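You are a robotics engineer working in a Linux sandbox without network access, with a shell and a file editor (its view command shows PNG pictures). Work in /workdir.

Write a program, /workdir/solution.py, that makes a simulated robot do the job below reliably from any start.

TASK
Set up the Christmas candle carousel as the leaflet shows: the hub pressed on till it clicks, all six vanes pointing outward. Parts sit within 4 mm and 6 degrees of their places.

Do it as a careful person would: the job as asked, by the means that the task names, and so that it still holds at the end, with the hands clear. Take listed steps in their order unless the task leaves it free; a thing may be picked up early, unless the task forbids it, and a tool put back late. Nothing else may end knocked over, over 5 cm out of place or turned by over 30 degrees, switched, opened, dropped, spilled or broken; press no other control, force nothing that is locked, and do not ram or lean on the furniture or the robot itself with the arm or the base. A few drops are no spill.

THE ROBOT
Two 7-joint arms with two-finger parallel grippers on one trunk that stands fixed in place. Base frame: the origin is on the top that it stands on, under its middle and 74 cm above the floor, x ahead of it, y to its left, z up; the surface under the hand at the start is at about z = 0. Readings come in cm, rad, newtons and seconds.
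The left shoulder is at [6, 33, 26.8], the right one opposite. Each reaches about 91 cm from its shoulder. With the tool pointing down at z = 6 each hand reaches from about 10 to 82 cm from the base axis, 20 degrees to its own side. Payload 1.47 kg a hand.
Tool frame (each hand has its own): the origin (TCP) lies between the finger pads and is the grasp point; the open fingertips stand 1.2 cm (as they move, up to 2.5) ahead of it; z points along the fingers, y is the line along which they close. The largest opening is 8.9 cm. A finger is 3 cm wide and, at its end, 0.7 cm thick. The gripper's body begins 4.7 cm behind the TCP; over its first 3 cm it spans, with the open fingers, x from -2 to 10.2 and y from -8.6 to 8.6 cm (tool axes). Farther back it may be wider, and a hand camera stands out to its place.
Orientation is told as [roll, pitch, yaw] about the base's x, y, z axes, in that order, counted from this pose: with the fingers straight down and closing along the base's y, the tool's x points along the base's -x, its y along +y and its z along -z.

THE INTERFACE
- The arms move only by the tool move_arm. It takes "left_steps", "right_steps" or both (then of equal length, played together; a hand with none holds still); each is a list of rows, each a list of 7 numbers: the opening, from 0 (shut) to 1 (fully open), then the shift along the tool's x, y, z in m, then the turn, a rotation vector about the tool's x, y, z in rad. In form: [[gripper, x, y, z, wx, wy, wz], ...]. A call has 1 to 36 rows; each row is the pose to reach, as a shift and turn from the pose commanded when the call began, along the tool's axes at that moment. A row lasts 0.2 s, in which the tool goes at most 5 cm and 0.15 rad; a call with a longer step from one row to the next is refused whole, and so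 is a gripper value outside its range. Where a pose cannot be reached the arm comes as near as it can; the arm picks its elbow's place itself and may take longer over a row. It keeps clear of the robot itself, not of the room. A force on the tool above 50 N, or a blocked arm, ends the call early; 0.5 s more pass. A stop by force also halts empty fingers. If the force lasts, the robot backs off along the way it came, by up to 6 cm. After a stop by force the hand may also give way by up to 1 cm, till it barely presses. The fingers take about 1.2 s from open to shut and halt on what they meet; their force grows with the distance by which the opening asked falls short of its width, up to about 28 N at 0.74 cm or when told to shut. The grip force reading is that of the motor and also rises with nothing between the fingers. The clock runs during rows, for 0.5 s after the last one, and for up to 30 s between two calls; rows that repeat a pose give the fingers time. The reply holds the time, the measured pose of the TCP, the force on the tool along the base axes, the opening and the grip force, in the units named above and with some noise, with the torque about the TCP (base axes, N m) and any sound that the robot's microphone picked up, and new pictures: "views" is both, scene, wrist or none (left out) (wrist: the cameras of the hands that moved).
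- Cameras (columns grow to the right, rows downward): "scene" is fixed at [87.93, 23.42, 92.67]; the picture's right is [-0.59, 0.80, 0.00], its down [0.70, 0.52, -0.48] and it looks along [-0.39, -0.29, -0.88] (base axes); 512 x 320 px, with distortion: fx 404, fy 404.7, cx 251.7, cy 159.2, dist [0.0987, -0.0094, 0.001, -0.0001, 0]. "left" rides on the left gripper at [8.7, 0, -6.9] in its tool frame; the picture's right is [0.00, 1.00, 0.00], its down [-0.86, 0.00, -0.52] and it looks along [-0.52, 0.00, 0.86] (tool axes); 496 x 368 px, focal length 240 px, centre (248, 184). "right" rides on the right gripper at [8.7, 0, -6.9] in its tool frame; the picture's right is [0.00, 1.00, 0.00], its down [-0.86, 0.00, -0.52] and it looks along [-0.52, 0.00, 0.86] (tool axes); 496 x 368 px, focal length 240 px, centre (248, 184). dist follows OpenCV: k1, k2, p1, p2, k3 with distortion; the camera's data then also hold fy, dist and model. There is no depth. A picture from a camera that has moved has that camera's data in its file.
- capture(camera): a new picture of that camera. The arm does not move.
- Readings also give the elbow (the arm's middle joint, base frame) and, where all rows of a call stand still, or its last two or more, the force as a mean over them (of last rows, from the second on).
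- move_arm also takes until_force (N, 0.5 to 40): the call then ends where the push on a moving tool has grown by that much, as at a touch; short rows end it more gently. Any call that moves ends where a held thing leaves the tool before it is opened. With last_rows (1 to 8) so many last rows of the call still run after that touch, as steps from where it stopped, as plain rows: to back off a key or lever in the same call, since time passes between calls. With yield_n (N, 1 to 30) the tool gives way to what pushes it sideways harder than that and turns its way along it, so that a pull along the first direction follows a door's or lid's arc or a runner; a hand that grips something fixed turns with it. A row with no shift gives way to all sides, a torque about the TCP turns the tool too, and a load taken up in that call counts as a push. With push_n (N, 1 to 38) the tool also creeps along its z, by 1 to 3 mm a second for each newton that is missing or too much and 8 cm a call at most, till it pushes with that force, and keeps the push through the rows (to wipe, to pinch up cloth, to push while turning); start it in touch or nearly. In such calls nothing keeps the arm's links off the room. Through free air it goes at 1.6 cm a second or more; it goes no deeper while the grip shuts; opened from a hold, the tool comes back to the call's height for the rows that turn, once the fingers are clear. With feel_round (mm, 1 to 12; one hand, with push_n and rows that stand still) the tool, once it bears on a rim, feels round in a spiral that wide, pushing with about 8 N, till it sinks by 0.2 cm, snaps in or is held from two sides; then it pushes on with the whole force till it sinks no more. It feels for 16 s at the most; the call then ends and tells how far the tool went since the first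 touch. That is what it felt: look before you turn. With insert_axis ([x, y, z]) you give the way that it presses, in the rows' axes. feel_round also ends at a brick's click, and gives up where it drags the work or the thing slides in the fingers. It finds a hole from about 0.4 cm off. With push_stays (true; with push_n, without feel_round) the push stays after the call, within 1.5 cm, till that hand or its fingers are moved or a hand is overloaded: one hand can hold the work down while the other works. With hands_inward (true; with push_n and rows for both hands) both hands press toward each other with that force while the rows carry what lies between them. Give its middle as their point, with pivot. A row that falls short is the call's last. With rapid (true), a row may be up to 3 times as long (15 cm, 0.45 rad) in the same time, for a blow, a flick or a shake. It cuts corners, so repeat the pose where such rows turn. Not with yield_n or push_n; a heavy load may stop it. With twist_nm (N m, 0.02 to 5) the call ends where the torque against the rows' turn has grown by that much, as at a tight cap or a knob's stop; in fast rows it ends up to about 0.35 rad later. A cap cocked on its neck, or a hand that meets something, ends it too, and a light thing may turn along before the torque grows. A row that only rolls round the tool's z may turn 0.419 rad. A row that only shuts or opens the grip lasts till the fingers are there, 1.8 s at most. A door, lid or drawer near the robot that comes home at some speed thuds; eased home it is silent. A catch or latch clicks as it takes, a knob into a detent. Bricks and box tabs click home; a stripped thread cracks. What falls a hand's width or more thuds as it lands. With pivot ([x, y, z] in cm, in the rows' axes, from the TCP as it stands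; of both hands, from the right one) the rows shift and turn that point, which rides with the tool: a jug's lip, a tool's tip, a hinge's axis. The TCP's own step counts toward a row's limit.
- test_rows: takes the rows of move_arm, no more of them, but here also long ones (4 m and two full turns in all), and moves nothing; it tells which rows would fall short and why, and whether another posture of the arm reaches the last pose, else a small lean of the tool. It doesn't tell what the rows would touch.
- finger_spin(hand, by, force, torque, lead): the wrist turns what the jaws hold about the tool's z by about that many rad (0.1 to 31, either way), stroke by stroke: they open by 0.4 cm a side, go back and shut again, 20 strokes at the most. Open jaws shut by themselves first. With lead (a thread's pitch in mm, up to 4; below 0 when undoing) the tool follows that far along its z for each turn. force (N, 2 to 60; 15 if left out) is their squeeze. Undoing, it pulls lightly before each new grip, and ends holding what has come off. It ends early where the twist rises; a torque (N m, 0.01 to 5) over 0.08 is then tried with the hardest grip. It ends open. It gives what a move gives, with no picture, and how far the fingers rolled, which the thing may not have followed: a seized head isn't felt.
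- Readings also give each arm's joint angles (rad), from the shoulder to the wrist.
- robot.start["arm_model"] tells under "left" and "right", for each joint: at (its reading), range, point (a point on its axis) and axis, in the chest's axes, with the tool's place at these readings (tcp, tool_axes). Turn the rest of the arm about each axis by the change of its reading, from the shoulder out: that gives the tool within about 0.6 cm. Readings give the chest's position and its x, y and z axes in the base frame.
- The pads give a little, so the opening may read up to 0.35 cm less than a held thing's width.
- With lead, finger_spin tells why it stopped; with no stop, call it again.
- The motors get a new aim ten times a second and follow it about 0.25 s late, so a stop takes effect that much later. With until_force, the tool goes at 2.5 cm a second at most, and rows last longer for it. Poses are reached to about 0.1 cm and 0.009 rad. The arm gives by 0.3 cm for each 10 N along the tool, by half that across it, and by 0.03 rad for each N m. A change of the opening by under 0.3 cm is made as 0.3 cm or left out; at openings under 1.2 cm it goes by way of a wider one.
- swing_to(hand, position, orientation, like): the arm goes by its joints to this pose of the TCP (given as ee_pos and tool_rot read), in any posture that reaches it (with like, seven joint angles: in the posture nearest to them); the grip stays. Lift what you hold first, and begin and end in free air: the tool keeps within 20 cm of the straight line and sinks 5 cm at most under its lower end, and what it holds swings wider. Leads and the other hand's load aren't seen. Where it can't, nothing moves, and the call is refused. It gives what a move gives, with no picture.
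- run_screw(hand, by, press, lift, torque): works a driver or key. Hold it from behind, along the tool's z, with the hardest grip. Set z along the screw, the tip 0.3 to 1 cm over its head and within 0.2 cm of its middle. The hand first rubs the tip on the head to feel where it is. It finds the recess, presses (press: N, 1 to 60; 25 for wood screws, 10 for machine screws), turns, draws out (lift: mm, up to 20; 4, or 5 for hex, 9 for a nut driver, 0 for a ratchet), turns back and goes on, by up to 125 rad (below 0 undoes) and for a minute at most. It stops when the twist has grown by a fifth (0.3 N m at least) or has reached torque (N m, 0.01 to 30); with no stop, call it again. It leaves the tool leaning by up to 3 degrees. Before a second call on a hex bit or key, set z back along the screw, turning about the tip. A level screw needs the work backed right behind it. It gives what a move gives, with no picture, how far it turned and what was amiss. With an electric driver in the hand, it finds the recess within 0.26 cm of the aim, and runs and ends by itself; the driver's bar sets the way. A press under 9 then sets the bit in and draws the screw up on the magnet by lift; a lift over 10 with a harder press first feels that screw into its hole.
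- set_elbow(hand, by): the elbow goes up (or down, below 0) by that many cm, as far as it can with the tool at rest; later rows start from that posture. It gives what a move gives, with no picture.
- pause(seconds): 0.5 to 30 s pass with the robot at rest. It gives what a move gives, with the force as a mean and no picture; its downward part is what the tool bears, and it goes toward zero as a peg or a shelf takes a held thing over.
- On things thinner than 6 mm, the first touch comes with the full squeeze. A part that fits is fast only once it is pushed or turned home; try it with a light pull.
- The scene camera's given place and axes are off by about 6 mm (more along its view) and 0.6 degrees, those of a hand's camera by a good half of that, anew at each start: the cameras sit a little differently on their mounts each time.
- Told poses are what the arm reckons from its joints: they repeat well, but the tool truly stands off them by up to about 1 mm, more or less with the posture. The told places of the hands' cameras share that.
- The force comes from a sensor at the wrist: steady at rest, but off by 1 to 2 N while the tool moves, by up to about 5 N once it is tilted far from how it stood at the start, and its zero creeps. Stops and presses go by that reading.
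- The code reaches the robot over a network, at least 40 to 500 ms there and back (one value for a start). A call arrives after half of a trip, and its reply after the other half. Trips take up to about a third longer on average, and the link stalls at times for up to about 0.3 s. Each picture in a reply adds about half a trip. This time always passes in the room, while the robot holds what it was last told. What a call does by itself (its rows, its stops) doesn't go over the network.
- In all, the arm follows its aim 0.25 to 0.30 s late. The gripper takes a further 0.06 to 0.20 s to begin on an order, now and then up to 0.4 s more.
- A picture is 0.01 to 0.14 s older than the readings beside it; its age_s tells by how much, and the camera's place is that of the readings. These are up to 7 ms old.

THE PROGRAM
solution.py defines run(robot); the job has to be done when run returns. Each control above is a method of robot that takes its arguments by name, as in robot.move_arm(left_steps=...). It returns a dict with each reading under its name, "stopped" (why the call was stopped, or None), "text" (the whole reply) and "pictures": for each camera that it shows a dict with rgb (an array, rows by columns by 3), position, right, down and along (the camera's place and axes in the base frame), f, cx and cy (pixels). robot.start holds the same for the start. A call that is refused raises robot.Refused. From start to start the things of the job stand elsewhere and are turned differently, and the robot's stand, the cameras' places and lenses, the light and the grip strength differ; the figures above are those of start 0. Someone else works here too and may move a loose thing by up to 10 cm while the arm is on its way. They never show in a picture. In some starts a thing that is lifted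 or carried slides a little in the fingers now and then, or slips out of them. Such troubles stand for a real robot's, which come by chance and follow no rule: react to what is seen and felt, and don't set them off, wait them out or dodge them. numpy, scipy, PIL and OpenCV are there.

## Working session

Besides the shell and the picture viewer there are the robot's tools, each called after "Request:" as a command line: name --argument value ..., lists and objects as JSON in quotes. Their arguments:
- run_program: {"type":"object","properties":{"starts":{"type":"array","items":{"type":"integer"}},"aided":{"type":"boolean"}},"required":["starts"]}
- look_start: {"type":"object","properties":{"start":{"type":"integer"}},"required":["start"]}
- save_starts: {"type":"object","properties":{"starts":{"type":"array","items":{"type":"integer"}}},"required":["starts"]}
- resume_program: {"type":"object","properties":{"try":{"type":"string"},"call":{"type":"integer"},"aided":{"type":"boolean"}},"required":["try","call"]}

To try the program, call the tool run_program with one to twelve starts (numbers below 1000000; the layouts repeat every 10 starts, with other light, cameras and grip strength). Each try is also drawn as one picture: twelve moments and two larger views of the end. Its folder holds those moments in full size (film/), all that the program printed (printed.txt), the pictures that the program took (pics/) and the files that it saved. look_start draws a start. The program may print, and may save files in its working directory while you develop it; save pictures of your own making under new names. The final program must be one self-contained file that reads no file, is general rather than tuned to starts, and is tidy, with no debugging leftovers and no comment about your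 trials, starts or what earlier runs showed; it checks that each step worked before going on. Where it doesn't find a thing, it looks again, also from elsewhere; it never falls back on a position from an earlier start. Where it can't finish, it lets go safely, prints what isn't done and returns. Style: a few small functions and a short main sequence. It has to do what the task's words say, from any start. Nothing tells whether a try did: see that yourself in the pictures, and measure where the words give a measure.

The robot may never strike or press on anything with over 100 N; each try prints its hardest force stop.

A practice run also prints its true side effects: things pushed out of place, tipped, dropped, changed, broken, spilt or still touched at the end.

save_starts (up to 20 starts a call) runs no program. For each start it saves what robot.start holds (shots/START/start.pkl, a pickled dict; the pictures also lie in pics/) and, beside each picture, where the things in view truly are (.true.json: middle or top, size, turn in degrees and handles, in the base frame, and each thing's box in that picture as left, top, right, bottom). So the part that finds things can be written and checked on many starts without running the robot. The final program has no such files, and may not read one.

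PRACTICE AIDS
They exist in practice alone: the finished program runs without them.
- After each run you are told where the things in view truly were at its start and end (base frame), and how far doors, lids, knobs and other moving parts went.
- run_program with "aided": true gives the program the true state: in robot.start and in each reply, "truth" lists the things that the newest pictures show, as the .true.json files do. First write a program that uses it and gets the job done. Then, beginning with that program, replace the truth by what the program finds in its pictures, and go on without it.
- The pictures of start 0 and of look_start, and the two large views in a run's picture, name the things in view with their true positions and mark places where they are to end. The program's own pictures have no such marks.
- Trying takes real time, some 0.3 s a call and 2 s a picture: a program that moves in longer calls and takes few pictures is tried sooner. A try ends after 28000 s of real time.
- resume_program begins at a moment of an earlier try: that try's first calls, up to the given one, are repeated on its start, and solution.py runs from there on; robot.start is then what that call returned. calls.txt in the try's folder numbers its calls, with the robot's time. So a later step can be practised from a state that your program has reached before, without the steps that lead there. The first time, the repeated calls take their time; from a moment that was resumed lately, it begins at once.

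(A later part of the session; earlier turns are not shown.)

View /workdir/v/cand018.png

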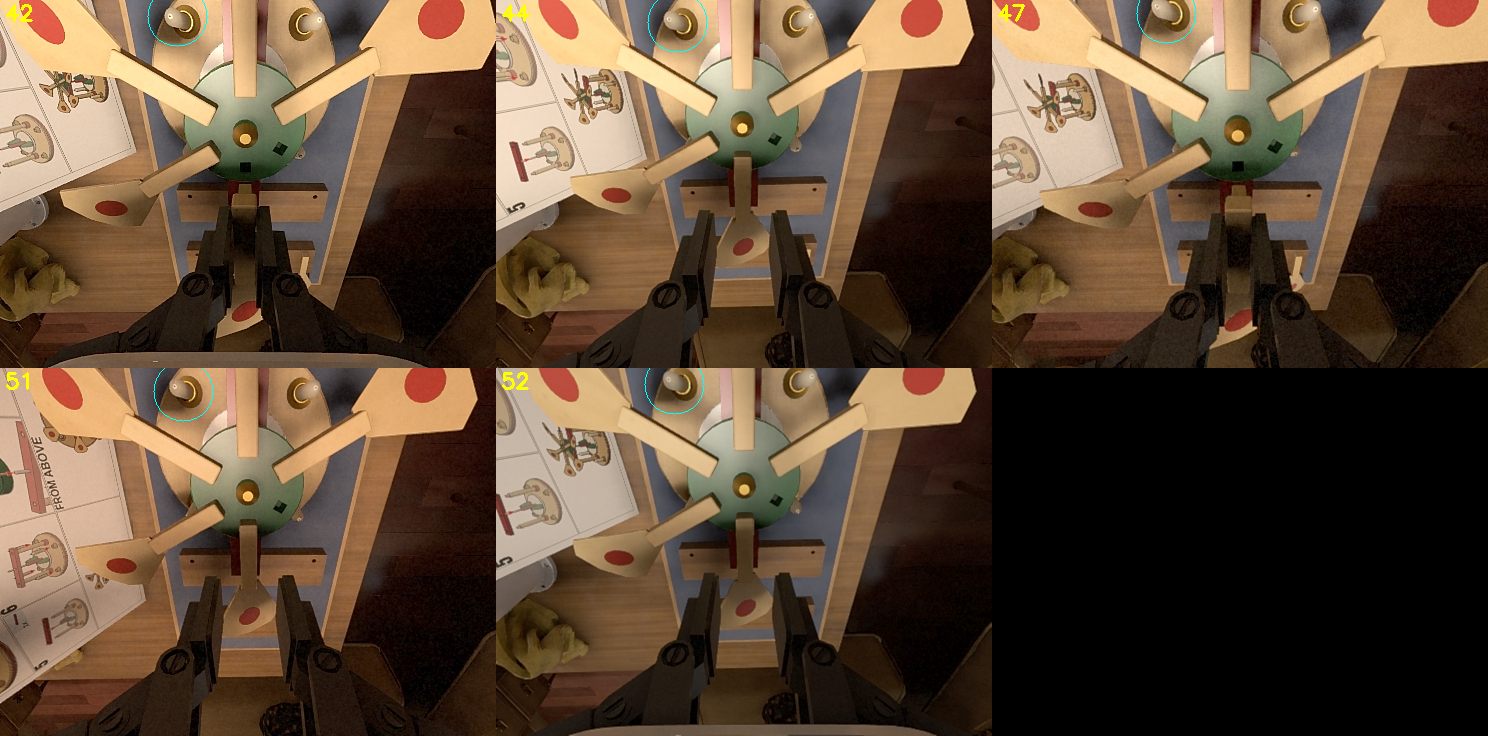

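View /workdir/v/slip018.png

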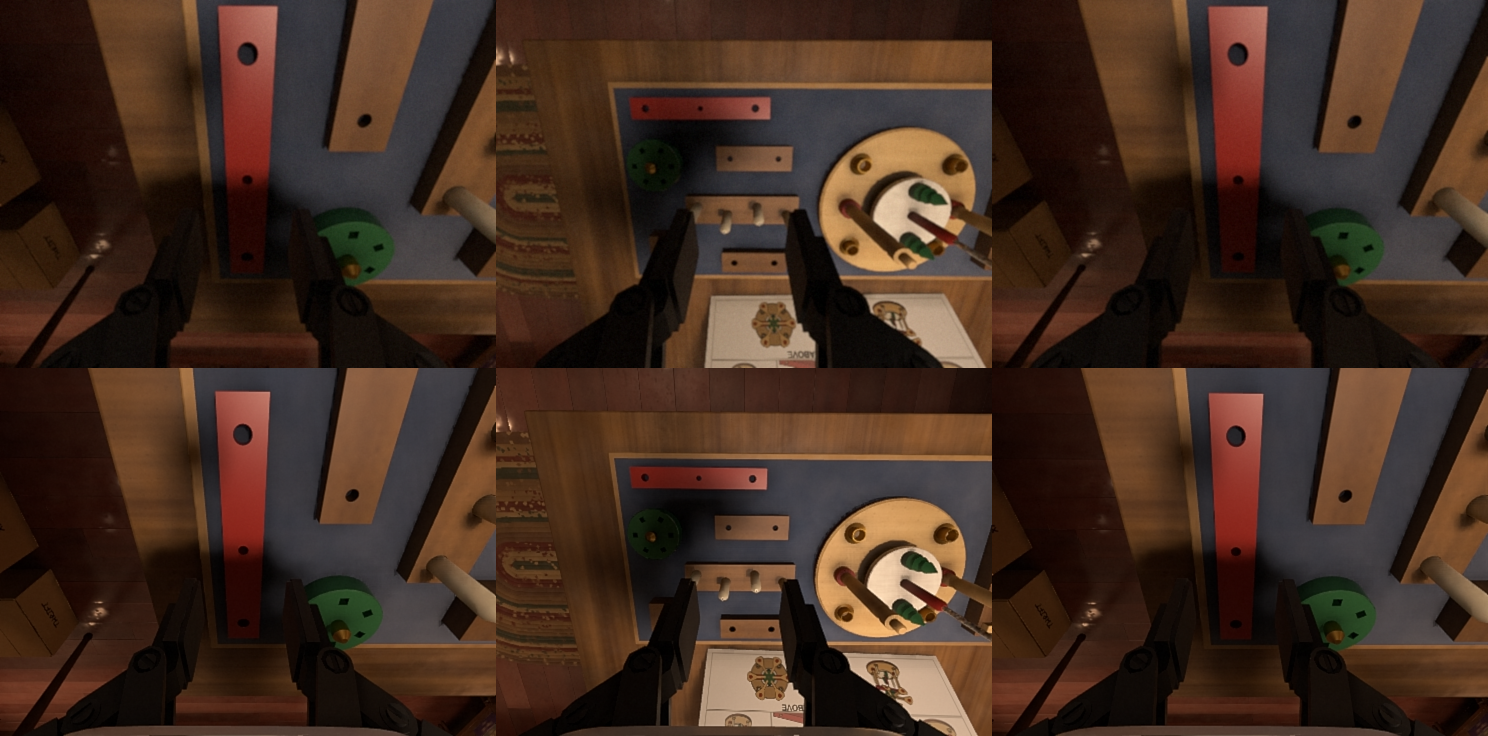

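View /workdir/v/last018.png

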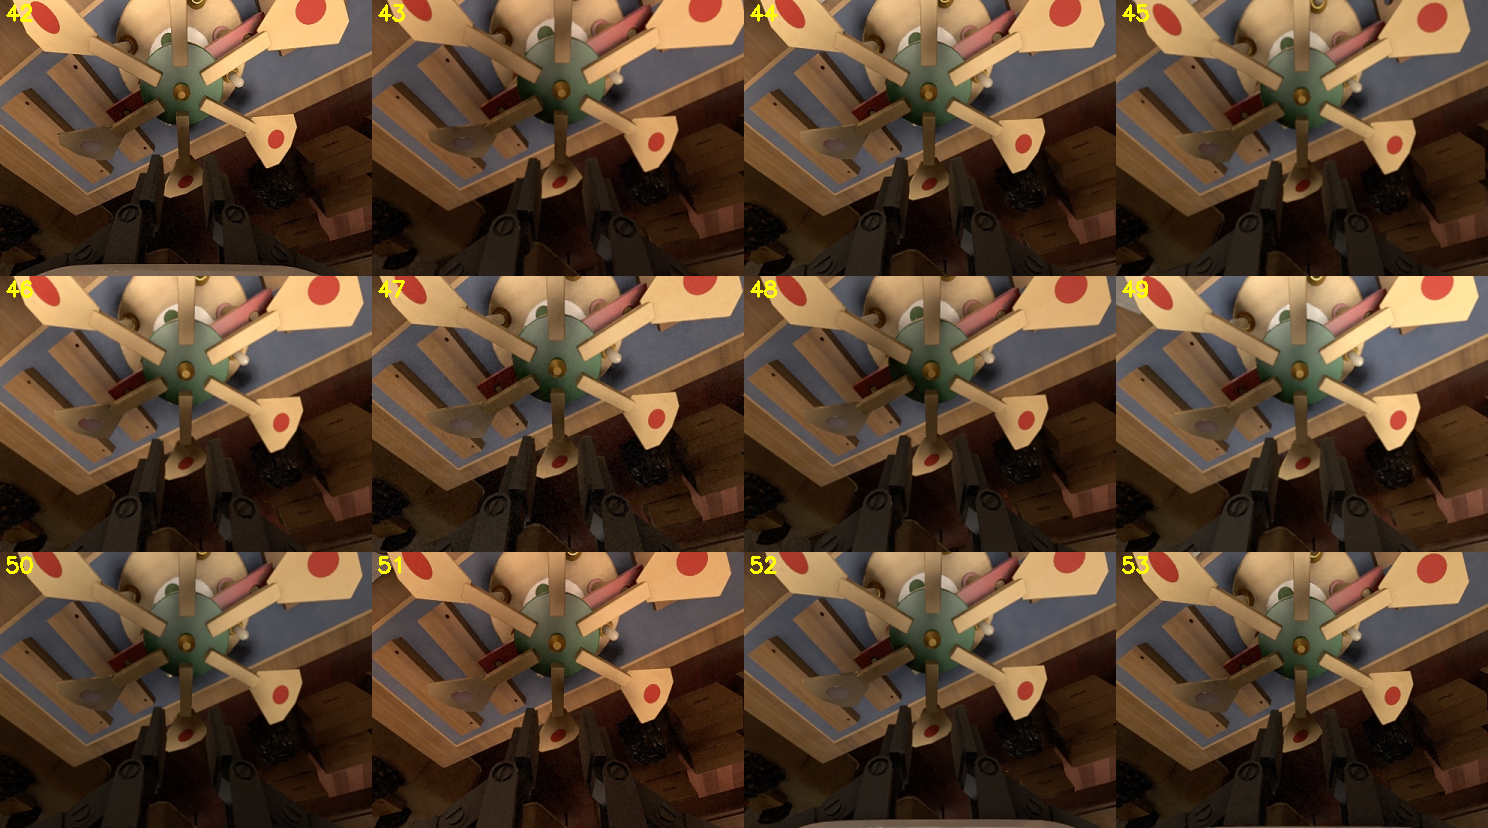

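Request:
run_program --starts '[1054,2061,3079,4086,5097,60108,70119,80123,90131,123452,654325,987650]' --aided false

```text
start 1054: the program ran to its end; ended at 746 s after 295 calls; force stops 0; side effects: none; picture: runs/019_start1054/film.png
truly, at the start (base frame, cm): white turntable middle [39.3, 21.7, 10.0], turned 90.0 degrees; wooden fir tree middle [53.8, 4.5, 4.3], turned 90.0 degrees; wooden fir tree middle [53.8, 11.5, 4.3], turned 90.0 degrees; turned pillar middle [36.8, 4.5, 8.7], turned 90.0 degrees; turned pillar middle [36.8, 11.0, 8.7], turned 90.0 degrees; red cross beam middle [60.8, 15.5, 1.7], turned 90.0 degrees; short ivory candle middle [45.3, 3.0, 4.6], turned 90.0 degrees; short ivory candle middle [46.5, 7.5, 4.6], turned 90.0 degrees; short ivory candle middle [45.3, 12.0, 4.6], turned 90.0 degrees; short ivory candle middle [46.5, 16.5, 4.6], turned 90.0 degrees; wooden vane middle [58.3, -35.1, 4.0], turned -90.0 degrees; wooden vane middle [48.3, -35.1, 4.0], turned -90.0 degrees; wooden vane middle [38.3, -35.1, 4.0], turned -90.0 degrees; wooden vane middle [58.3, -48.1, 4.0], turned -90.0 degrees; wooden vane middle [48.3, -48.1, 4.0], turned -90.0 degrees; wooden vane middle [38.3, -48.1, 4.0], turned -90.0 degrees
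truly, at the end (base frame, cm): white turntable middle [46.8, -13.5, 11.9], turned 90.0 degrees; wooden fir tree middle [50.4, -13.5, 8.4], turned -179.0 degrees; wooden fir tree middle [43.3, -13.5, 8.4], turned 180.0 degrees; turned pillar middle [46.8, -21.0, 10.4], turned -30.0 degrees; turned pillar middle [46.8, -6.0, 10.4], turned 119.0 degrees; red cross beam middle [46.8, -13.6, 16.9], turned 90.0 degrees; short ivory candle middle [53.3, -20.0, 6.6], turned -17.0 degrees; short ivory candle middle [53.3, -7.0, 6.6], turned 149.0 degrees; short ivory candle middle [40.3, -20.0, 6.6], turned 60.0 degrees; wooden vane middle [53.5, -9.6, 21.1], turned 30.0 degrees; wooden vane middle [46.9, -5.8, 21.1], turned 90.0 degrees; wooden vane middle [40.1, -9.6, 21.1], turned 150.0 degrees; wooden vane middle [53.5, -17.4, 21.1], turned -30.0 degrees; wooden vane middle [40.1, -17.4, 21.1], turned -150.0 degrees; wooden vane middle [46.8, -21.3, 21.1], turned -90.0 degrees; green vane hub middle [46.8, -13.5, 20.9], turned 30.0 degrees
The hub has clicked.
The carousel is set up.

start 2061: the program ran to its end; ended at 746 s after 304 calls; force stops 0; side effects: none; picture: runs/019_start2061/film.png
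truly, at the start (base frame, cm): white turntable middle [44.3, 21.7, 10.0], turned 90.0 degrees; wooden fir tree middle [58.8, 4.5, 4.3], turned 90.0 degrees; wooden fir tree middle [58.8, 11.5, 4.3], turned 90.0 degrees; turned pillar middle [41.8, 4.5, 8.7], turned 90.0 degrees; turned pillar middle [41.8, 11.0, 8.7], turned 90.0 degrees; red cross beam middle [65.8, 15.5, 1.7], turned 90.0 degrees; short ivory candle middle [50.3, 3.0, 4.6], turned 90.0 degrees; short ivory candle middle [51.5, 7.5, 4.6], turned 90.0 degrees; short ivory candle middle [50.3, 12.0, 4.6], turned 90.0 degrees; short ivory candle middle [51.5, 16.5, 4.6], turned 90.0 degrees; wooden vane middle [63.3, -35.1, 4.0], turned -90.0 degrees; wooden vane middle [53.3, -35.1, 4.0], turned -90.0 degrees; wooden vane middle [43.3, -35.1, 4.0], turned -90.0 degrees; wooden vane middle [63.3, -48.1, 4.0], turned -90.0 degrees; wooden vane middle [53.3, -48.1, 4.0], turned -90.0 degrees; wooden vane middle [43.3, -48.1, 4.0], turned -90.0 degrees
truly, at the end (base frame, cm): white turntable middle [51.8, -13.5, 11.9], turned 91.0 degrees; wooden fir tree middle [55.4, -13.5, 8.4], turned -178.0 degrees; wooden fir tree middle [48.3, -13.6, 8.4], turned -180.0 degrees; turned pillar middle [51.8, -21.0, 10.4], turned 59.0 degrees; turned pillar middle [51.9, -6.0, 10.4], turned 120.0 degrees; red cross beam middle [51.8, -13.5, 16.9], turned 90.0 degrees; short ivory candle middle [58.3, -20.0, 6.6], turned -1.0 degrees; short ivory candle middle [58.4, -7.1, 6.6], turned 120.0 degrees; short ivory candle middle [45.4, -7.0, 6.6], turned 60.0 degrees; short ivory candle middle [45.3, -20.0, 6.6], turned 60.0 degrees; wooden vane middle [58.5, -9.5, 21.1], turned 31.0 degrees; wooden vane middle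 [51.7, -5.8, 21.1], turned 91.0 degrees; wooden vane middle [45.1, -9.8, 21.1], turned 151.0 degrees; wooden vane middle [58.6, -17.2, 21.1], turned -29.0 degrees; wooden vane middle [45.2, -17.5, 21.1], turned -149.0 degrees; wooden vane middle [52.0, -21.3, 21.1], turned -89.0 degrees
The hub has clicked.
The carousel is set up.

start 3079: the program ran to its end; ended at 711 s after 301 calls; force stops 0; side effects: none; picture: runs/019_start3079/film.png
truly, at the start (base frame, cm): white turntable middle [44.3, 21.7, 10.0], turned 90.0 degrees; wooden fir tree middle [58.8, 4.5, 4.3], turned 90.0 degrees; wooden fir tree middle [58.8, 11.5, 4.3], turned 90.0 degrees; turned pillar middle [41.8, 4.5, 8.7], turned 90.0 degrees; turned pillar middle [41.8, 11.0, 8.7], turned 90.0 degrees; red cross beam middle [65.8, 15.5, 1.7], turned 90.0 degrees; short ivory candle middle [50.3, 3.0, 4.6], turned 90.0 degrees; short ivory candle middle [51.5, 7.5, 4.6], turned 90.0 degrees; short ivory candle middle [50.3, 12.0, 4.6], turned 90.0 degrees; short ivory candle middle [51.5, 16.5, 4.6], turned 90.0 degrees; wooden vane middle [63.3, -35.1, 4.0], turned -90.0 degrees; wooden vane middle [53.3, -35.1, 4.0], turned -90.0 degrees; wooden vane middle [43.3, -35.1, 4.0], turned -90.0 degrees; wooden vane middle [63.3, -48.1, 4.0], turned -90.0 degrees; wooden vane middle [53.3, -48.1, 4.0], turned -90.0 degrees; wooden vane middle [43.3, -48.1, 4.0], turned -90.0 degrees
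truly, at the end (base frame, cm): white turntable middle [51.8, -13.6, 11.9], turned 92.0 degrees; wooden fir tree middle [55.4, -13.4, 8.4], turned -179.0 degrees; wooden fir tree middle [48.2, -13.7, 8.4], turned -179.0 degrees; turned pillar middle [51.8, -21.0, 10.4], turned 30.0 degrees; turned pillar middle [51.8, -6.0, 10.4], turned 120.0 degrees; red cross beam middle [51.8, -13.6, 16.9], turned 90.0 degrees; short ivory candle middle [58.3, -20.0, 6.6], turned 0.0 degrees; short ivory candle middle [58.3, -7.1, 6.6], turned 120.0 degrees; short ivory candle middle [45.3, -7.0, 6.6], turned 60.0 degrees; short ivory candle middle [45.3, -20.1, 6.6], turned 60.0 degrees; wooden vane middle [58.5, -9.6, 21.1], turned 30.0 degrees; wooden vane middle [51.8, -5.8, 21.1], turned 90.0 degrees; wooden vane middle [45.1, -9.7, 21.1], turned 150.0 degrees; wooden vane middle [58.5, -17.4, 21.1], turned -30.0 degrees; wooden vane middle [45.1, -17.4, 21.1], turned -150.0 degrees; wooden vane middle [51.8, -21.3, 21.1], turned -90.0 degrees
The hub has clicked.
The carousel is set up.

start 4086: the program ran to its end; ended at 812 s after 303 calls; force stops 0; side effects: carousel leaflet is still touched; picture: runs/019_start4086/film.png
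truly, at the start (base frame, cm): white turntable middle [39.3, 21.7, 10.0], turned 90.0 degrees; wooden fir tree middle [53.8, 4.5, 4.3], turned 90.0 degrees; wooden fir tree middle [53.8, 11.5, 4.3], turned 90.0 degrees; turned pillar middle [36.8, 4.5, 8.7], turned 90.0 degrees; turned pillar middle [36.8, 11.0, 8.7], turned 90.0 degrees; red cross beam middle [60.8, 15.5, 1.7], turned 90.0 degrees; short ivory candle middle [45.3, 3.0, 4.6], turned 90.0 degrees; short ivory candle middle [46.5, 7.5, 4.6], turned 90.0 degrees; short ivory candle middle [45.3, 12.0, 4.6], turned 90.0 degrees; short ivory candle middle [46.5, 16.5, 4.6], turned 90.0 degrees; wooden vane middle [58.3, -35.1, 4.0], turned -90.0 degrees; wooden vane middle [48.3, -35.1, 4.0], turned -90.0 degrees; wooden vane middle [38.3, -35.1, 4.0], turned -90.0 degrees; wooden vane middle [58.3, -48.1, 4.0], turned -90.0 degrees; wooden vane middle [48.3, -48.1, 4.0], turned -90.0 degrees; wooden vane middle [38.3, -48.1, 4.0], turned -90.0 degrees
truly, at the end (base frame, cm): white turntable middle [46.8, -13.5, 11.9], turned 90.0 degrees; wooden fir tree middle [50.4, -13.5, 8.4], turned 180.0 degrees; wooden fir tree middle [43.3, -13.5, 8.4], turned -180.0 degrees; turned pillar middle [46.8, -21.0, 10.4], turned -31.0 degrees; turned pillar middle [46.8, -6.0, 10.4], turned 120.0 degrees; red cross beam middle [46.8, -13.5, 16.9], turned 90.0 degrees; short ivory candle middle [53.3, -20.0, 6.6], turned -1.0 degrees; short ivory candle middle [53.4, -7.0, 6.6], turned 150.0 degrees; short ivory candle middle [40.3, -20.0, 6.6], turned 60.0 degrees; wooden vane middle [53.5, -9.6, 21.1], turned 30.0 degrees; wooden vane middle [46.8, -5.8, 21.1], turned 90.0 degrees; wooden vane middle [40.1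, -9.7, 21.1], turned 150.0 degrees; wooden vane middle [53.6, -17.4, 21.1], turned -30.0 degrees; wooden vane middle [40.2, -17.4, 21.1], turned -150.0 degrees; wooden vane middle [46.9, -21.3, 21.1], turned -90.0 degrees; green vane hub middle [46.8, -13.5, 20.9], turned 30.0 degrees
The hub has clicked.
The carousel is set up.

start 5097: the program ran to its end; ended at 721 s after 309 calls; force stops 0; side effects: none; picture: runs/019_start5097/film.png
truly, at the start (base frame, cm): white turntable middle [39.3, 21.7, 10.0], turned 90.0 degrees; wooden fir tree middle [53.8, 4.5, 4.3], turned 90.0 degrees; wooden fir tree middle [53.8, 11.5, 4.3], turned 90.0 degrees; turned pillar middle [36.8, 4.5, 8.7], turned 90.0 degrees; turned pillar middle [36.8, 11.0, 8.7], turned 90.0 degrees; red cross beam middle [60.8, 15.5, 1.7], turned 90.0 degrees; short ivory candle middle [45.3, 3.0, 4.6], turned 90.0 degrees; short ivory candle middle [46.5, 7.5, 4.6], turned 90.0 degrees; short ivory candle middle [45.3, 12.0, 4.6], turned 90.0 degrees; short ivory candle middle [46.5, 16.5, 4.6], turned 90.0 degrees; wooden vane middle [58.3, -35.1, 4.0], turned -90.0 degrees; wooden vane middle [48.3, -35.1, 4.0], turned -90.0 degrees; wooden vane middle [38.3, -35.1, 4.0], turned -90.0 degrees; wooden vane middle [58.3, -48.1, 4.0], turned -90.0 degrees; wooden vane middle [48.3, -48.1, 4.0], turned -90.0 degrees; wooden vane middle [38.3, -48.1, 4.0], turned -90.0 degrees
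truly, at the end (base frame, cm): white turntable middle [46.8, -13.5, 11.9], turned 90.0 degrees; wooden fir tree middle [50.4, -13.5, 8.4], turned 180.0 degrees; wooden fir tree middle [43.2, -13.6, 8.4], turned 180.0 degrees; turned pillar middle [46.8, -21.0, 10.4], turned 59.0 degrees; turned pillar middle [46.8, -6.0, 10.4], turned 120.0 degrees; red cross beam middle [46.8, -13.5, 16.9], turned 90.0 degrees; short ivory candle middle [53.3, -20.1, 6.6], turned 30.0 degrees; short ivory candle middle [53.3, -7.0, 6.6], turned 150.0 degrees; short ivory candle middle [40.3, -20.0, 6.6], turned 60.0 degrees; wooden vane middle [53.5, -9.7, 21.1], turned 30.0 degrees; wooden vane middle [46.9, -5.8, 21.1], turned 90.0 degrees; wooden vane middle [40.1, -9.6, 21.1], turned 150.0 degrees; wooden vane middle [53.5, -17.4, 21.1], turned -30.0 degrees; wooden vane middle [40.1, -17.4, 21.1], turned -150.0 degrees; wooden vane middle [46.8, -21.3, 21.1], turned -90.0 degrees; green vane hub middle [46.8, -13.5, 20.9], turned 30.0 degrees
Trying again: the candle is not seen where it was
The hub has clicked.
The carousel is set up.

start 60108: the program ran to its end; ended at 714 s after 299 calls; force stops 0; side effects: none; picture: runs/019_start60108/film.png
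truly, at the start (base frame, cm): white turntable middle [39.3, 21.7, 10.0], turned 90.0 degrees; wooden fir tree middle [53.8, 4.5, 4.3], turned 90.0 degrees; wooden fir tree middle [53.8, 11.5, 4.3], turned 90.0 degrees; turned pillar middle [36.8, 4.5, 8.7], turned 90.0 degrees; turned pillar middle [36.8, 11.0, 8.7], turned 90.0 degrees; red cross beam middle [60.8, 15.5, 1.7], turned 90.0 degrees; short ivory candle middle [45.3, 3.0, 4.6], turned 90.0 degrees; short ivory candle middle [46.5, 7.5, 4.6], turned 90.0 degrees; short ivory candle middle [45.3, 12.0, 4.6], turned 90.0 degrees; short ivory candle middle [46.5, 16.5, 4.6], turned 90.0 degrees; wooden vane middle [58.3, -35.1, 4.0], turned -90.0 degrees; wooden vane middle [48.3, -35.1, 4.0], turned -90.0 degrees; wooden vane middle [38.3, -35.1, 4.0], turned -90.0 degrees; wooden vane middle [58.3, -48.1, 4.0], turned -90.0 degrees; wooden vane middle [48.3, -48.1, 4.0], turned -90.0 degrees; wooden vane middle [38.3, -48.1, 4.0], turned -90.0 degrees
truly, at the end (base frame, cm): white turntable middle [46.8, -13.5, 11.9], turned 92.0 degrees; wooden fir tree middle [50.4, -13.5, 8.4], turned -178.0 degrees; wooden fir tree middle [43.3, -13.6, 8.4], turned -179.0 degrees; turned pillar middle [46.8, -21.0, 10.4], turned 58.0 degrees; turned pillar middle [46.8, -6.0, 10.4], turned 79.0 degrees; red cross beam middle [46.8, -13.5, 16.9], turned 90.0 degrees; short ivory candle middle [53.3, -20.0, 6.6], turned -1.0 degrees; short ivory candle middle [53.4, -7.1, 6.6], turned 150.0 degrees; short ivory candle middle [40.3, -20.0, 6.6], turned 60.0 degrees; wooden vane middle [53.4, -9.5, 21.1], turned 31.0 degrees; wooden vane middle [46.7, -5.8, 21.1], turned 91.0 degrees; wooden vane middle [40.1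, -9.8, 21.1], turned 151.0 degrees; wooden vane middle [53.6, -17.3, 21.1], turned -29.0 degrees; wooden vane middle [40.2, -17.6, 21.1], turned -149.0 degrees; wooden vane middle [47.0, -21.3, 21.1], turned -89.0 degrees; green vane hub middle [46.8, -13.5, 20.9], turned 31.0 degrees
The hub has clicked.
The carousel is set up.

start 70119: the program ran to its end; ended at 731 s after 302 calls; force stops 0; side effects: none; picture: runs/019_start70119/film.png
truly, at the start (base frame, cm): white turntable middle [44.3, 21.7, 10.0], turned 90.0 degrees; wooden fir tree middle [58.8, 4.5, 4.3], turned 90.0 degrees; wooden fir tree middle [58.8, 11.5, 4.3], turned 90.0 degrees; turned pillar middle [41.8, 4.5, 8.7], turned 90.0 degrees; turned pillar middle [41.8, 11.0, 8.7], turned 90.0 degrees; red cross beam middle [65.8, 15.5, 1.7], turned 90.0 degrees; short ivory candle middle [50.3, 3.0, 4.6], turned 90.0 degrees; short ivory candle middle [51.5, 7.5, 4.6], turned 90.0 degrees; short ivory candle middle [50.3, 12.0, 4.6], turned 90.0 degrees; short ivory candle middle [51.5, 16.5, 4.6], turned 90.0 degrees; wooden vane middle [63.3, -35.1, 4.0], turned -90.0 degrees; wooden vane middle [53.3, -35.1, 4.0], turned -90.0 degrees; wooden vane middle [43.3, -35.1, 4.0], turned -90.0 degrees; wooden vane middle [63.3, -48.1, 4.0], turned -90.0 degrees; wooden vane middle [53.3, -48.1, 4.0], turned -90.0 degrees; wooden vane middle [43.3, -48.1, 4.0], turned -90.0 degrees
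truly, at the end (base frame, cm): white turntable middle [51.8, -13.6, 11.9], turned 91.0 degrees; wooden fir tree middle [55.4, -13.5, 8.4], turned -180.0 degrees; wooden fir tree middle [48.3, -13.6, 8.4], turned 172.0 degrees; turned pillar middle [51.8, -21.0, 10.4], turned 59.0 degrees; turned pillar middle [51.8, -6.0, 10.4], turned 120.0 degrees; red cross beam middle [51.8, -13.6, 16.9], turned 90.0 degrees; short ivory candle middle [58.4, -20.0, 6.6], turned 12.0 degrees; short ivory candle middle [58.3, -7.0, 6.6], turned 121.0 degrees; short ivory candle middle [45.3, -20.1, 6.6], turned 60.0 degrees; wooden vane middle [58.5, -9.6, 21.1], turned 30.0 degrees; wooden vane middle [51.8, -5.8, 21.1], turned 90.0 degrees; wooden vane middle [45.1, -9.7, 21.1], turned 150.0 degrees; wooden vane middle [58.5, -17.4, 21.1], turned -30.0 degrees; wooden vane middle [45.2, -17.5, 21.1], turned -150.0 degrees; wooden vane middle [51.9, -21.3, 21.1], turned -90.0 degrees; green vane hub middle [51.8, -13.6, 20.9], turned 30.0 degrees
The hub has clicked.
The carousel is set up.

start 80123: the program ran to its end; ended at 788 s after 305 calls; force stops 0; side effects: none; picture: runs/019_start80123/film.png
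truly, at the start (base frame, cm): white turntable middle [39.3, 21.7, 10.0], turned 90.0 degrees; wooden fir tree middle [53.8, 4.5, 4.3], turned 90.0 degrees; wooden fir tree middle [53.8, 11.5, 4.3], turned 90.0 degrees; turned pillar middle [36.8, 4.5, 8.7], turned 90.0 degrees; turned pillar middle [36.8, 11.0, 8.7], turned 90.0 degrees; red cross beam middle [60.8, 15.5, 1.7], turned 90.0 degrees; short ivory candle middle [45.3, 3.0, 4.6], turned 90.0 degrees; short ivory candle middle [46.5, 7.5, 4.6], turned 90.0 degrees; short ivory candle middle [45.3, 12.0, 4.6], turned 90.0 degrees; short ivory candle middle [46.5, 16.5, 4.6], turned 90.0 degrees; wooden vane middle [58.3, -35.1, 4.0], turned -90.0 degrees; wooden vane middle [48.3, -35.1, 4.0], turned -90.0 degrees; wooden vane middle [38.3, -35.1, 4.0], turned -90.0 degrees; wooden vane middle [58.3, -48.1, 4.0], turned -90.0 degrees; wooden vane middle [48.3, -48.1, 4.0], turned -90.0 degrees; wooden vane middle [38.3, -48.1, 4.0], turned -90.0 degrees
truly, at the end (base frame, cm): white turntable middle [46.9, -13.5, 11.9], turned 94.0 degrees; wooden fir tree middle [50.4, -13.3, 8.4], turned -176.0 degrees; wooden fir tree middle [43.3, -13.8, 8.4], turned -176.0 degrees; turned pillar middle [46.8, -21.0, 10.4], turned 58.0 degrees; turned pillar middle [46.8, -6.0, 10.4], turned 120.0 degrees; red cross beam middle [46.8, -13.5, 16.9], turned 90.0 degrees; short ivory candle middle [53.4, -20.0, 6.6], turned 0.0 degrees; short ivory candle middle [53.4, -7.0, 6.6], turned 149.0 degrees; short ivory candle middle [40.3, -20.0, 6.6], turned 60.0 degrees; wooden vane middle [53.6, -9.7, 21.1], turned 30.0 degrees; wooden vane middle [46.9, -5.8, 21.1], turned 90.0 degrees; wooden vane middle [40.2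, -9.6, 21.1], turned 150.0 degrees; wooden vane middle [53.6, -17.4, 21.1], turned -30.0 degrees; wooden vane middle [40.1, -17.3, 21.1], turned -150.0 degrees; wooden vane middle [46.8, -21.3, 21.1], turned -90.0 degrees; green vane hub middle [46.9, -13.5, 20.9], turned 30.0 degrees
The hub has clicked.
The carousel is set up.

start 90131: the program ran to its end; ended at 737 s after 297 calls; force stops 0; side effects: none; picture: runs/019_start90131/film.png
truly, at the start (base frame, cm): white turntable middle [44.3, 21.7, 10.0], turned 90.0 degrees; wooden fir tree middle [58.8, 4.5, 4.3], turned 90.0 degrees; wooden fir tree middle [58.8, 11.5, 4.3], turned 90.0 degrees; turned pillar middle [41.8, 4.5, 8.7], turned 90.0 degrees; turned pillar middle [41.8, 11.0, 8.7], turned 90.0 degrees; red cross beam middle [65.8, 15.5, 1.7], turned 90.0 degrees; short ivory candle middle [50.3, 3.0, 4.6], turned 90.0 degrees; short ivory candle middle [51.5, 7.5, 4.6], turned 90.0 degrees; short ivory candle middle [50.3, 12.0, 4.6], turned 90.0 degrees; short ivory candle middle [51.5, 16.5, 4.6], turned 90.0 degrees; wooden vane middle [63.3, -35.1, 4.0], turned -90.0 degrees; wooden vane middle [53.3, -35.1, 4.0], turned -90.0 degrees; wooden vane middle [43.3, -35.1, 4.0], turned -90.0 degrees; wooden vane middle [63.3, -48.1, 4.0], turned -90.0 degrees; wooden vane middle [53.3, -48.1, 4.0], turned -90.0 degrees; wooden vane middle [43.3, -48.1, 4.0], turned -90.0 degrees
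truly, at the end (base frame, cm): white turntable middle [51.8, -13.5, 11.9], turned 92.0 degrees; wooden fir tree middle [55.4, -13.4, 8.4], turned -179.0 degrees; wooden fir tree middle [48.3, -13.6, 8.4], turned -179.0 degrees; turned pillar middle [51.8, -21.0, 10.4], turned 30.0 degrees; turned pillar middle [51.8, -6.0, 10.4], turned 120.0 degrees; red cross beam middle [51.8, -13.5, 16.9], turned 90.0 degrees; short ivory candle middle [58.3, -20.1, 6.6], turned 0.0 degrees; short ivory candle middle [58.3, -7.1, 6.6], turned 120.0 degrees; short ivory candle middle [45.3, -7.1, 6.6], turned 60.0 degrees; short ivory candle middle [45.3, -20.1, 6.6], turned 60.0 degrees; wooden vane middle [58.4, -9.5, 21.1], turned 31.0 degrees; wooden vane middle [51.7, -5.8, 21.1], turned 91.0 degrees; wooden vane middle [45.1, -9.8, 21.1], turned 151.0 degrees; wooden vane middle [58.6, -17.3, 21.1], turned -29.0 degrees; wooden vane middle [45.2, -17.6, 21.1], turned -149.0 degrees; wooden vane middle [52.0, -21.3, 21.1], turned -89.0 degrees
The hub has clicked.
The carousel is set up.

start 123452: the program ran to its end; ended at 740 s after 315 calls; force stops 0; side effects: none; picture: runs/019_start123452/film.png
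truly, at the start (base frame, cm): white turntable middle [39.3, 21.7, 10.0], turned 90.0 degrees; wooden fir tree middle [53.8, 4.5, 4.3], turned 90.0 degrees; wooden fir tree middle [53.8, 11.5, 4.3], turned 90.0 degrees; turned pillar middle [36.8, 4.5, 8.7], turned 90.0 degrees; turned pillar middle [36.8, 11.0, 8.7], turned 90.0 degrees; red cross beam middle [60.8, 15.5, 1.7], turned 90.0 degrees; short ivory candle middle [45.3, 3.0, 4.6], turned 90.0 degrees; short ivory candle middle [46.5, 7.5, 4.6], turned 90.0 degrees; short ivory candle middle [45.3, 12.0, 4.6], turned 90.0 degrees; short ivory candle middle [46.5, 16.5, 4.6], turned 90.0 degrees; wooden vane middle [58.3, -35.1, 4.0], turned -90.0 degrees; wooden vane middle [48.3, -35.1, 4.0], turned -90.0 degrees; wooden vane middle [38.3, -35.1, 4.0], turned -90.0 degrees; wooden vane middle [58.3, -48.1, 4.0], turned -90.0 degrees; wooden vane middle [48.3, -48.1, 4.0], turned -90.0 degrees; wooden vane middle [38.3, -48.1, 4.0], turned -90.0 degrees
truly, at the end (base frame, cm): white turntable middle [46.8, -13.5, 11.9], turned 91.0 degrees; wooden fir tree middle [50.3, -13.5, 8.4], turned -180.0 degrees; wooden fir tree middle [43.2, -13.6, 8.4], turned 180.0 degrees; turned pillar middle [46.7, -21.0, 10.4], turned 59.0 degrees; turned pillar middle [46.8, -6.0, 10.4], turned 120.0 degrees; red cross beam middle [46.7, -13.6, 16.9], turned 90.0 degrees; short ivory candle middle [53.2, -20.1, 6.6], turned 0.0 degrees; short ivory candle middle [53.3, -7.1, 6.6], turned 149.0 degrees; short ivory candle middle [40.3, -7.0, 6.6], turned 60.0 degrees; short ivory candle middle [40.2, -20.0, 6.6], turned 60.0 degrees; wooden vane middle [53.5, -9.7, 21.1], turned 29.0 degrees; wooden vane middle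 [46.9, -5.8, 21.1], turned 89.0 degrees; wooden vane middle [40.1, -9.6, 21.1], turned 149.0 degrees; wooden vane middle [53.4, -17.5, 21.1], turned -31.0 degrees; wooden vane middle [40.0, -17.3, 21.1], turned -151.0 degrees; wooden vane middle [46.7, -21.3, 21.1], turned -91.0 degrees
The hub has clicked.
The carousel is set up.

start 654325: the program ran to its end; ended at 745 s after 307 calls; force stops 0; side effects: none; picture: runs/019_start654325/film.png
truly, at the start (base frame, cm): white turntable middle [39.3, 21.7, 10.0], turned 90.0 degrees; wooden fir tree middle [53.8, 4.5, 4.3], turned 90.0 degrees; wooden fir tree middle [53.8, 11.5, 4.3], turned 90.0 degrees; turned pillar middle [36.8, 4.5, 8.7], turned 90.0 degrees; turned pillar middle [36.8, 11.0, 8.7], turned 90.0 degrees; red cross beam middle [60.8, 15.5, 1.7], turned 90.0 degrees; short ivory candle middle [45.3, 3.0, 4.6], turned 90.0 degrees; short ivory candle middle [46.5, 7.5, 4.6], turned 90.0 degrees; short ivory candle middle [45.3, 12.0, 4.6], turned 90.0 degrees; short ivory candle middle [46.5, 16.5, 4.6], turned 90.0 degrees; wooden vane middle [58.3, -35.1, 4.0], turned -90.0 degrees; wooden vane middle [48.3, -35.1, 4.0], turned -90.0 degrees; wooden vane middle [38.3, -35.1, 4.0], turned -90.0 degrees; wooden vane middle [58.3, -48.1, 4.0], turned -90.0 degrees; wooden vane middle [48.3, -48.1, 4.0], turned -90.0 degrees; wooden vane middle [38.3, -48.1, 4.0], turned -90.0 degrees
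truly, at the end (base frame, cm): white turntable middle [46.8, -13.5, 11.9], turned 90.0 degrees; wooden fir tree middle [50.4, -13.5, 8.4], turned -180.0 degrees; wooden fir tree middle [43.3, -13.5, 8.4], turned 171.0 degrees; turned pillar middle [46.8, -21.0, 10.4], turned -31.0 degrees; turned pillar middle [46.8, -6.0, 10.4], turned 120.0 degrees; red cross beam middle [46.8, -13.5, 16.9], turned 90.0 degrees; short ivory candle middle [53.3, -20.1, 6.6], turned -1.0 degrees; short ivory candle middle [53.4, -7.0, 6.6], turned 150.0 degrees; short ivory candle middle [40.4, -6.9, 6.6], turned 60.0 degrees; short ivory candle middle [40.3, -20.0, 6.6], turned 55.0 degrees; wooden vane middle [53.5, -9.5, 21.1], turned 31.0 degrees; wooden vane middle [46.7, -5.7, 21.1], turned 91.0 degrees; wooden vane middle [40.0, -9.8, 21.1], turned 151.0 degrees; wooden vane middle [53.6, -17.2, 21.1], turned -29.0 degrees; wooden vane middle [40.2, -17.5, 21.1], turned -149.0 degrees; wooden vane middle [47.0, -21.2, 21.1], turned -89.0 degrees
The hub has clicked.
The carousel is set up.

start 987650: the program ran to its end; ended at 798 s after 300 calls; force stops 0; side effects: none; picture: runs/019_start987650/film.png
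truly, at the start (base frame, cm): white turntable middle [39.3, 21.7, 10.0], turned 90.0 degrees; wooden fir tree middle [53.8, 4.5, 4.3], turned 90.0 degrees; wooden fir tree middle [53.8, 11.5, 4.3], turned 90.0 degrees; turned pillar middle [36.8, 4.5, 8.7], turned 90.0 degrees; turned pillar middle [36.8, 11.0, 8.7], turned 90.0 degrees; red cross beam middle [60.8, 15.5, 1.7], turned 90.0 degrees; short ivory candle middle [45.3, 3.0, 4.6], turned 90.0 degrees; short ivory candle middle [46.5, 7.5, 4.6], turned 90.0 degrees; short ivory candle middle [45.3, 12.0, 4.6], turned 90.0 degrees; short ivory candle middle [46.5, 16.5, 4.6], turned 90.0 degrees; wooden vane middle [58.3, -35.1, 4.0], turned -90.0 degrees; wooden vane middle [48.3, -35.1, 4.0], turned -90.0 degrees; wooden vane middle [38.3, -35.1, 4.0], turned -90.0 degrees; wooden vane middle [58.3, -48.1, 4.0], turned -90.0 degrees; wooden vane middle [48.3, -48.1, 4.0], turned -90.0 degrees; wooden vane middle [38.3, -48.1, 4.0], turned -90.0 degrees
truly, at the end (base frame, cm): white turntable middle [46.8, -13.5, 11.9], turned 91.0 degrees; wooden fir tree middle [50.4, -13.5, 8.4], turned 180.0 degrees; wooden fir tree middle [43.2, -13.6, 8.4], turned 180.0 degrees; turned pillar middle [46.8, -21.0, 10.4], turned 60.0 degrees; turned pillar middle [46.8, -6.0, 10.4], turned 120.0 degrees; red cross beam middle [46.8, -13.6, 16.9], turned 90.0 degrees; short ivory candle middle [53.3, -20.0, 6.6], turned -12.0 degrees; short ivory candle middle [53.3, -7.0, 6.6], turned 150.0 degrees; short ivory candle middle [40.3, -20.0, 6.6], turned 58.0 degrees; wooden vane middle [53.5, -9.7, 21.1], turned 30.0 degrees; wooden vane middle [46.9, -5.8, 21.1], turned 90.0 degrees; wooden vane middle [40.1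, -9.6, 21.1], turned 150.0 degrees; wooden vane middle [53.5, -17.4, 21.1], turned -30.0 degrees; wooden vane middle [40.1, -17.4, 21.1], turned -150.0 degrees; wooden vane middle [46.8, -21.3, 21.1], turned -90.0 degrees; green vane hub middle [46.8, -13.5, 20.9], turned 30.0 degrees
The hub has clicked.
The carousel is set up.
```

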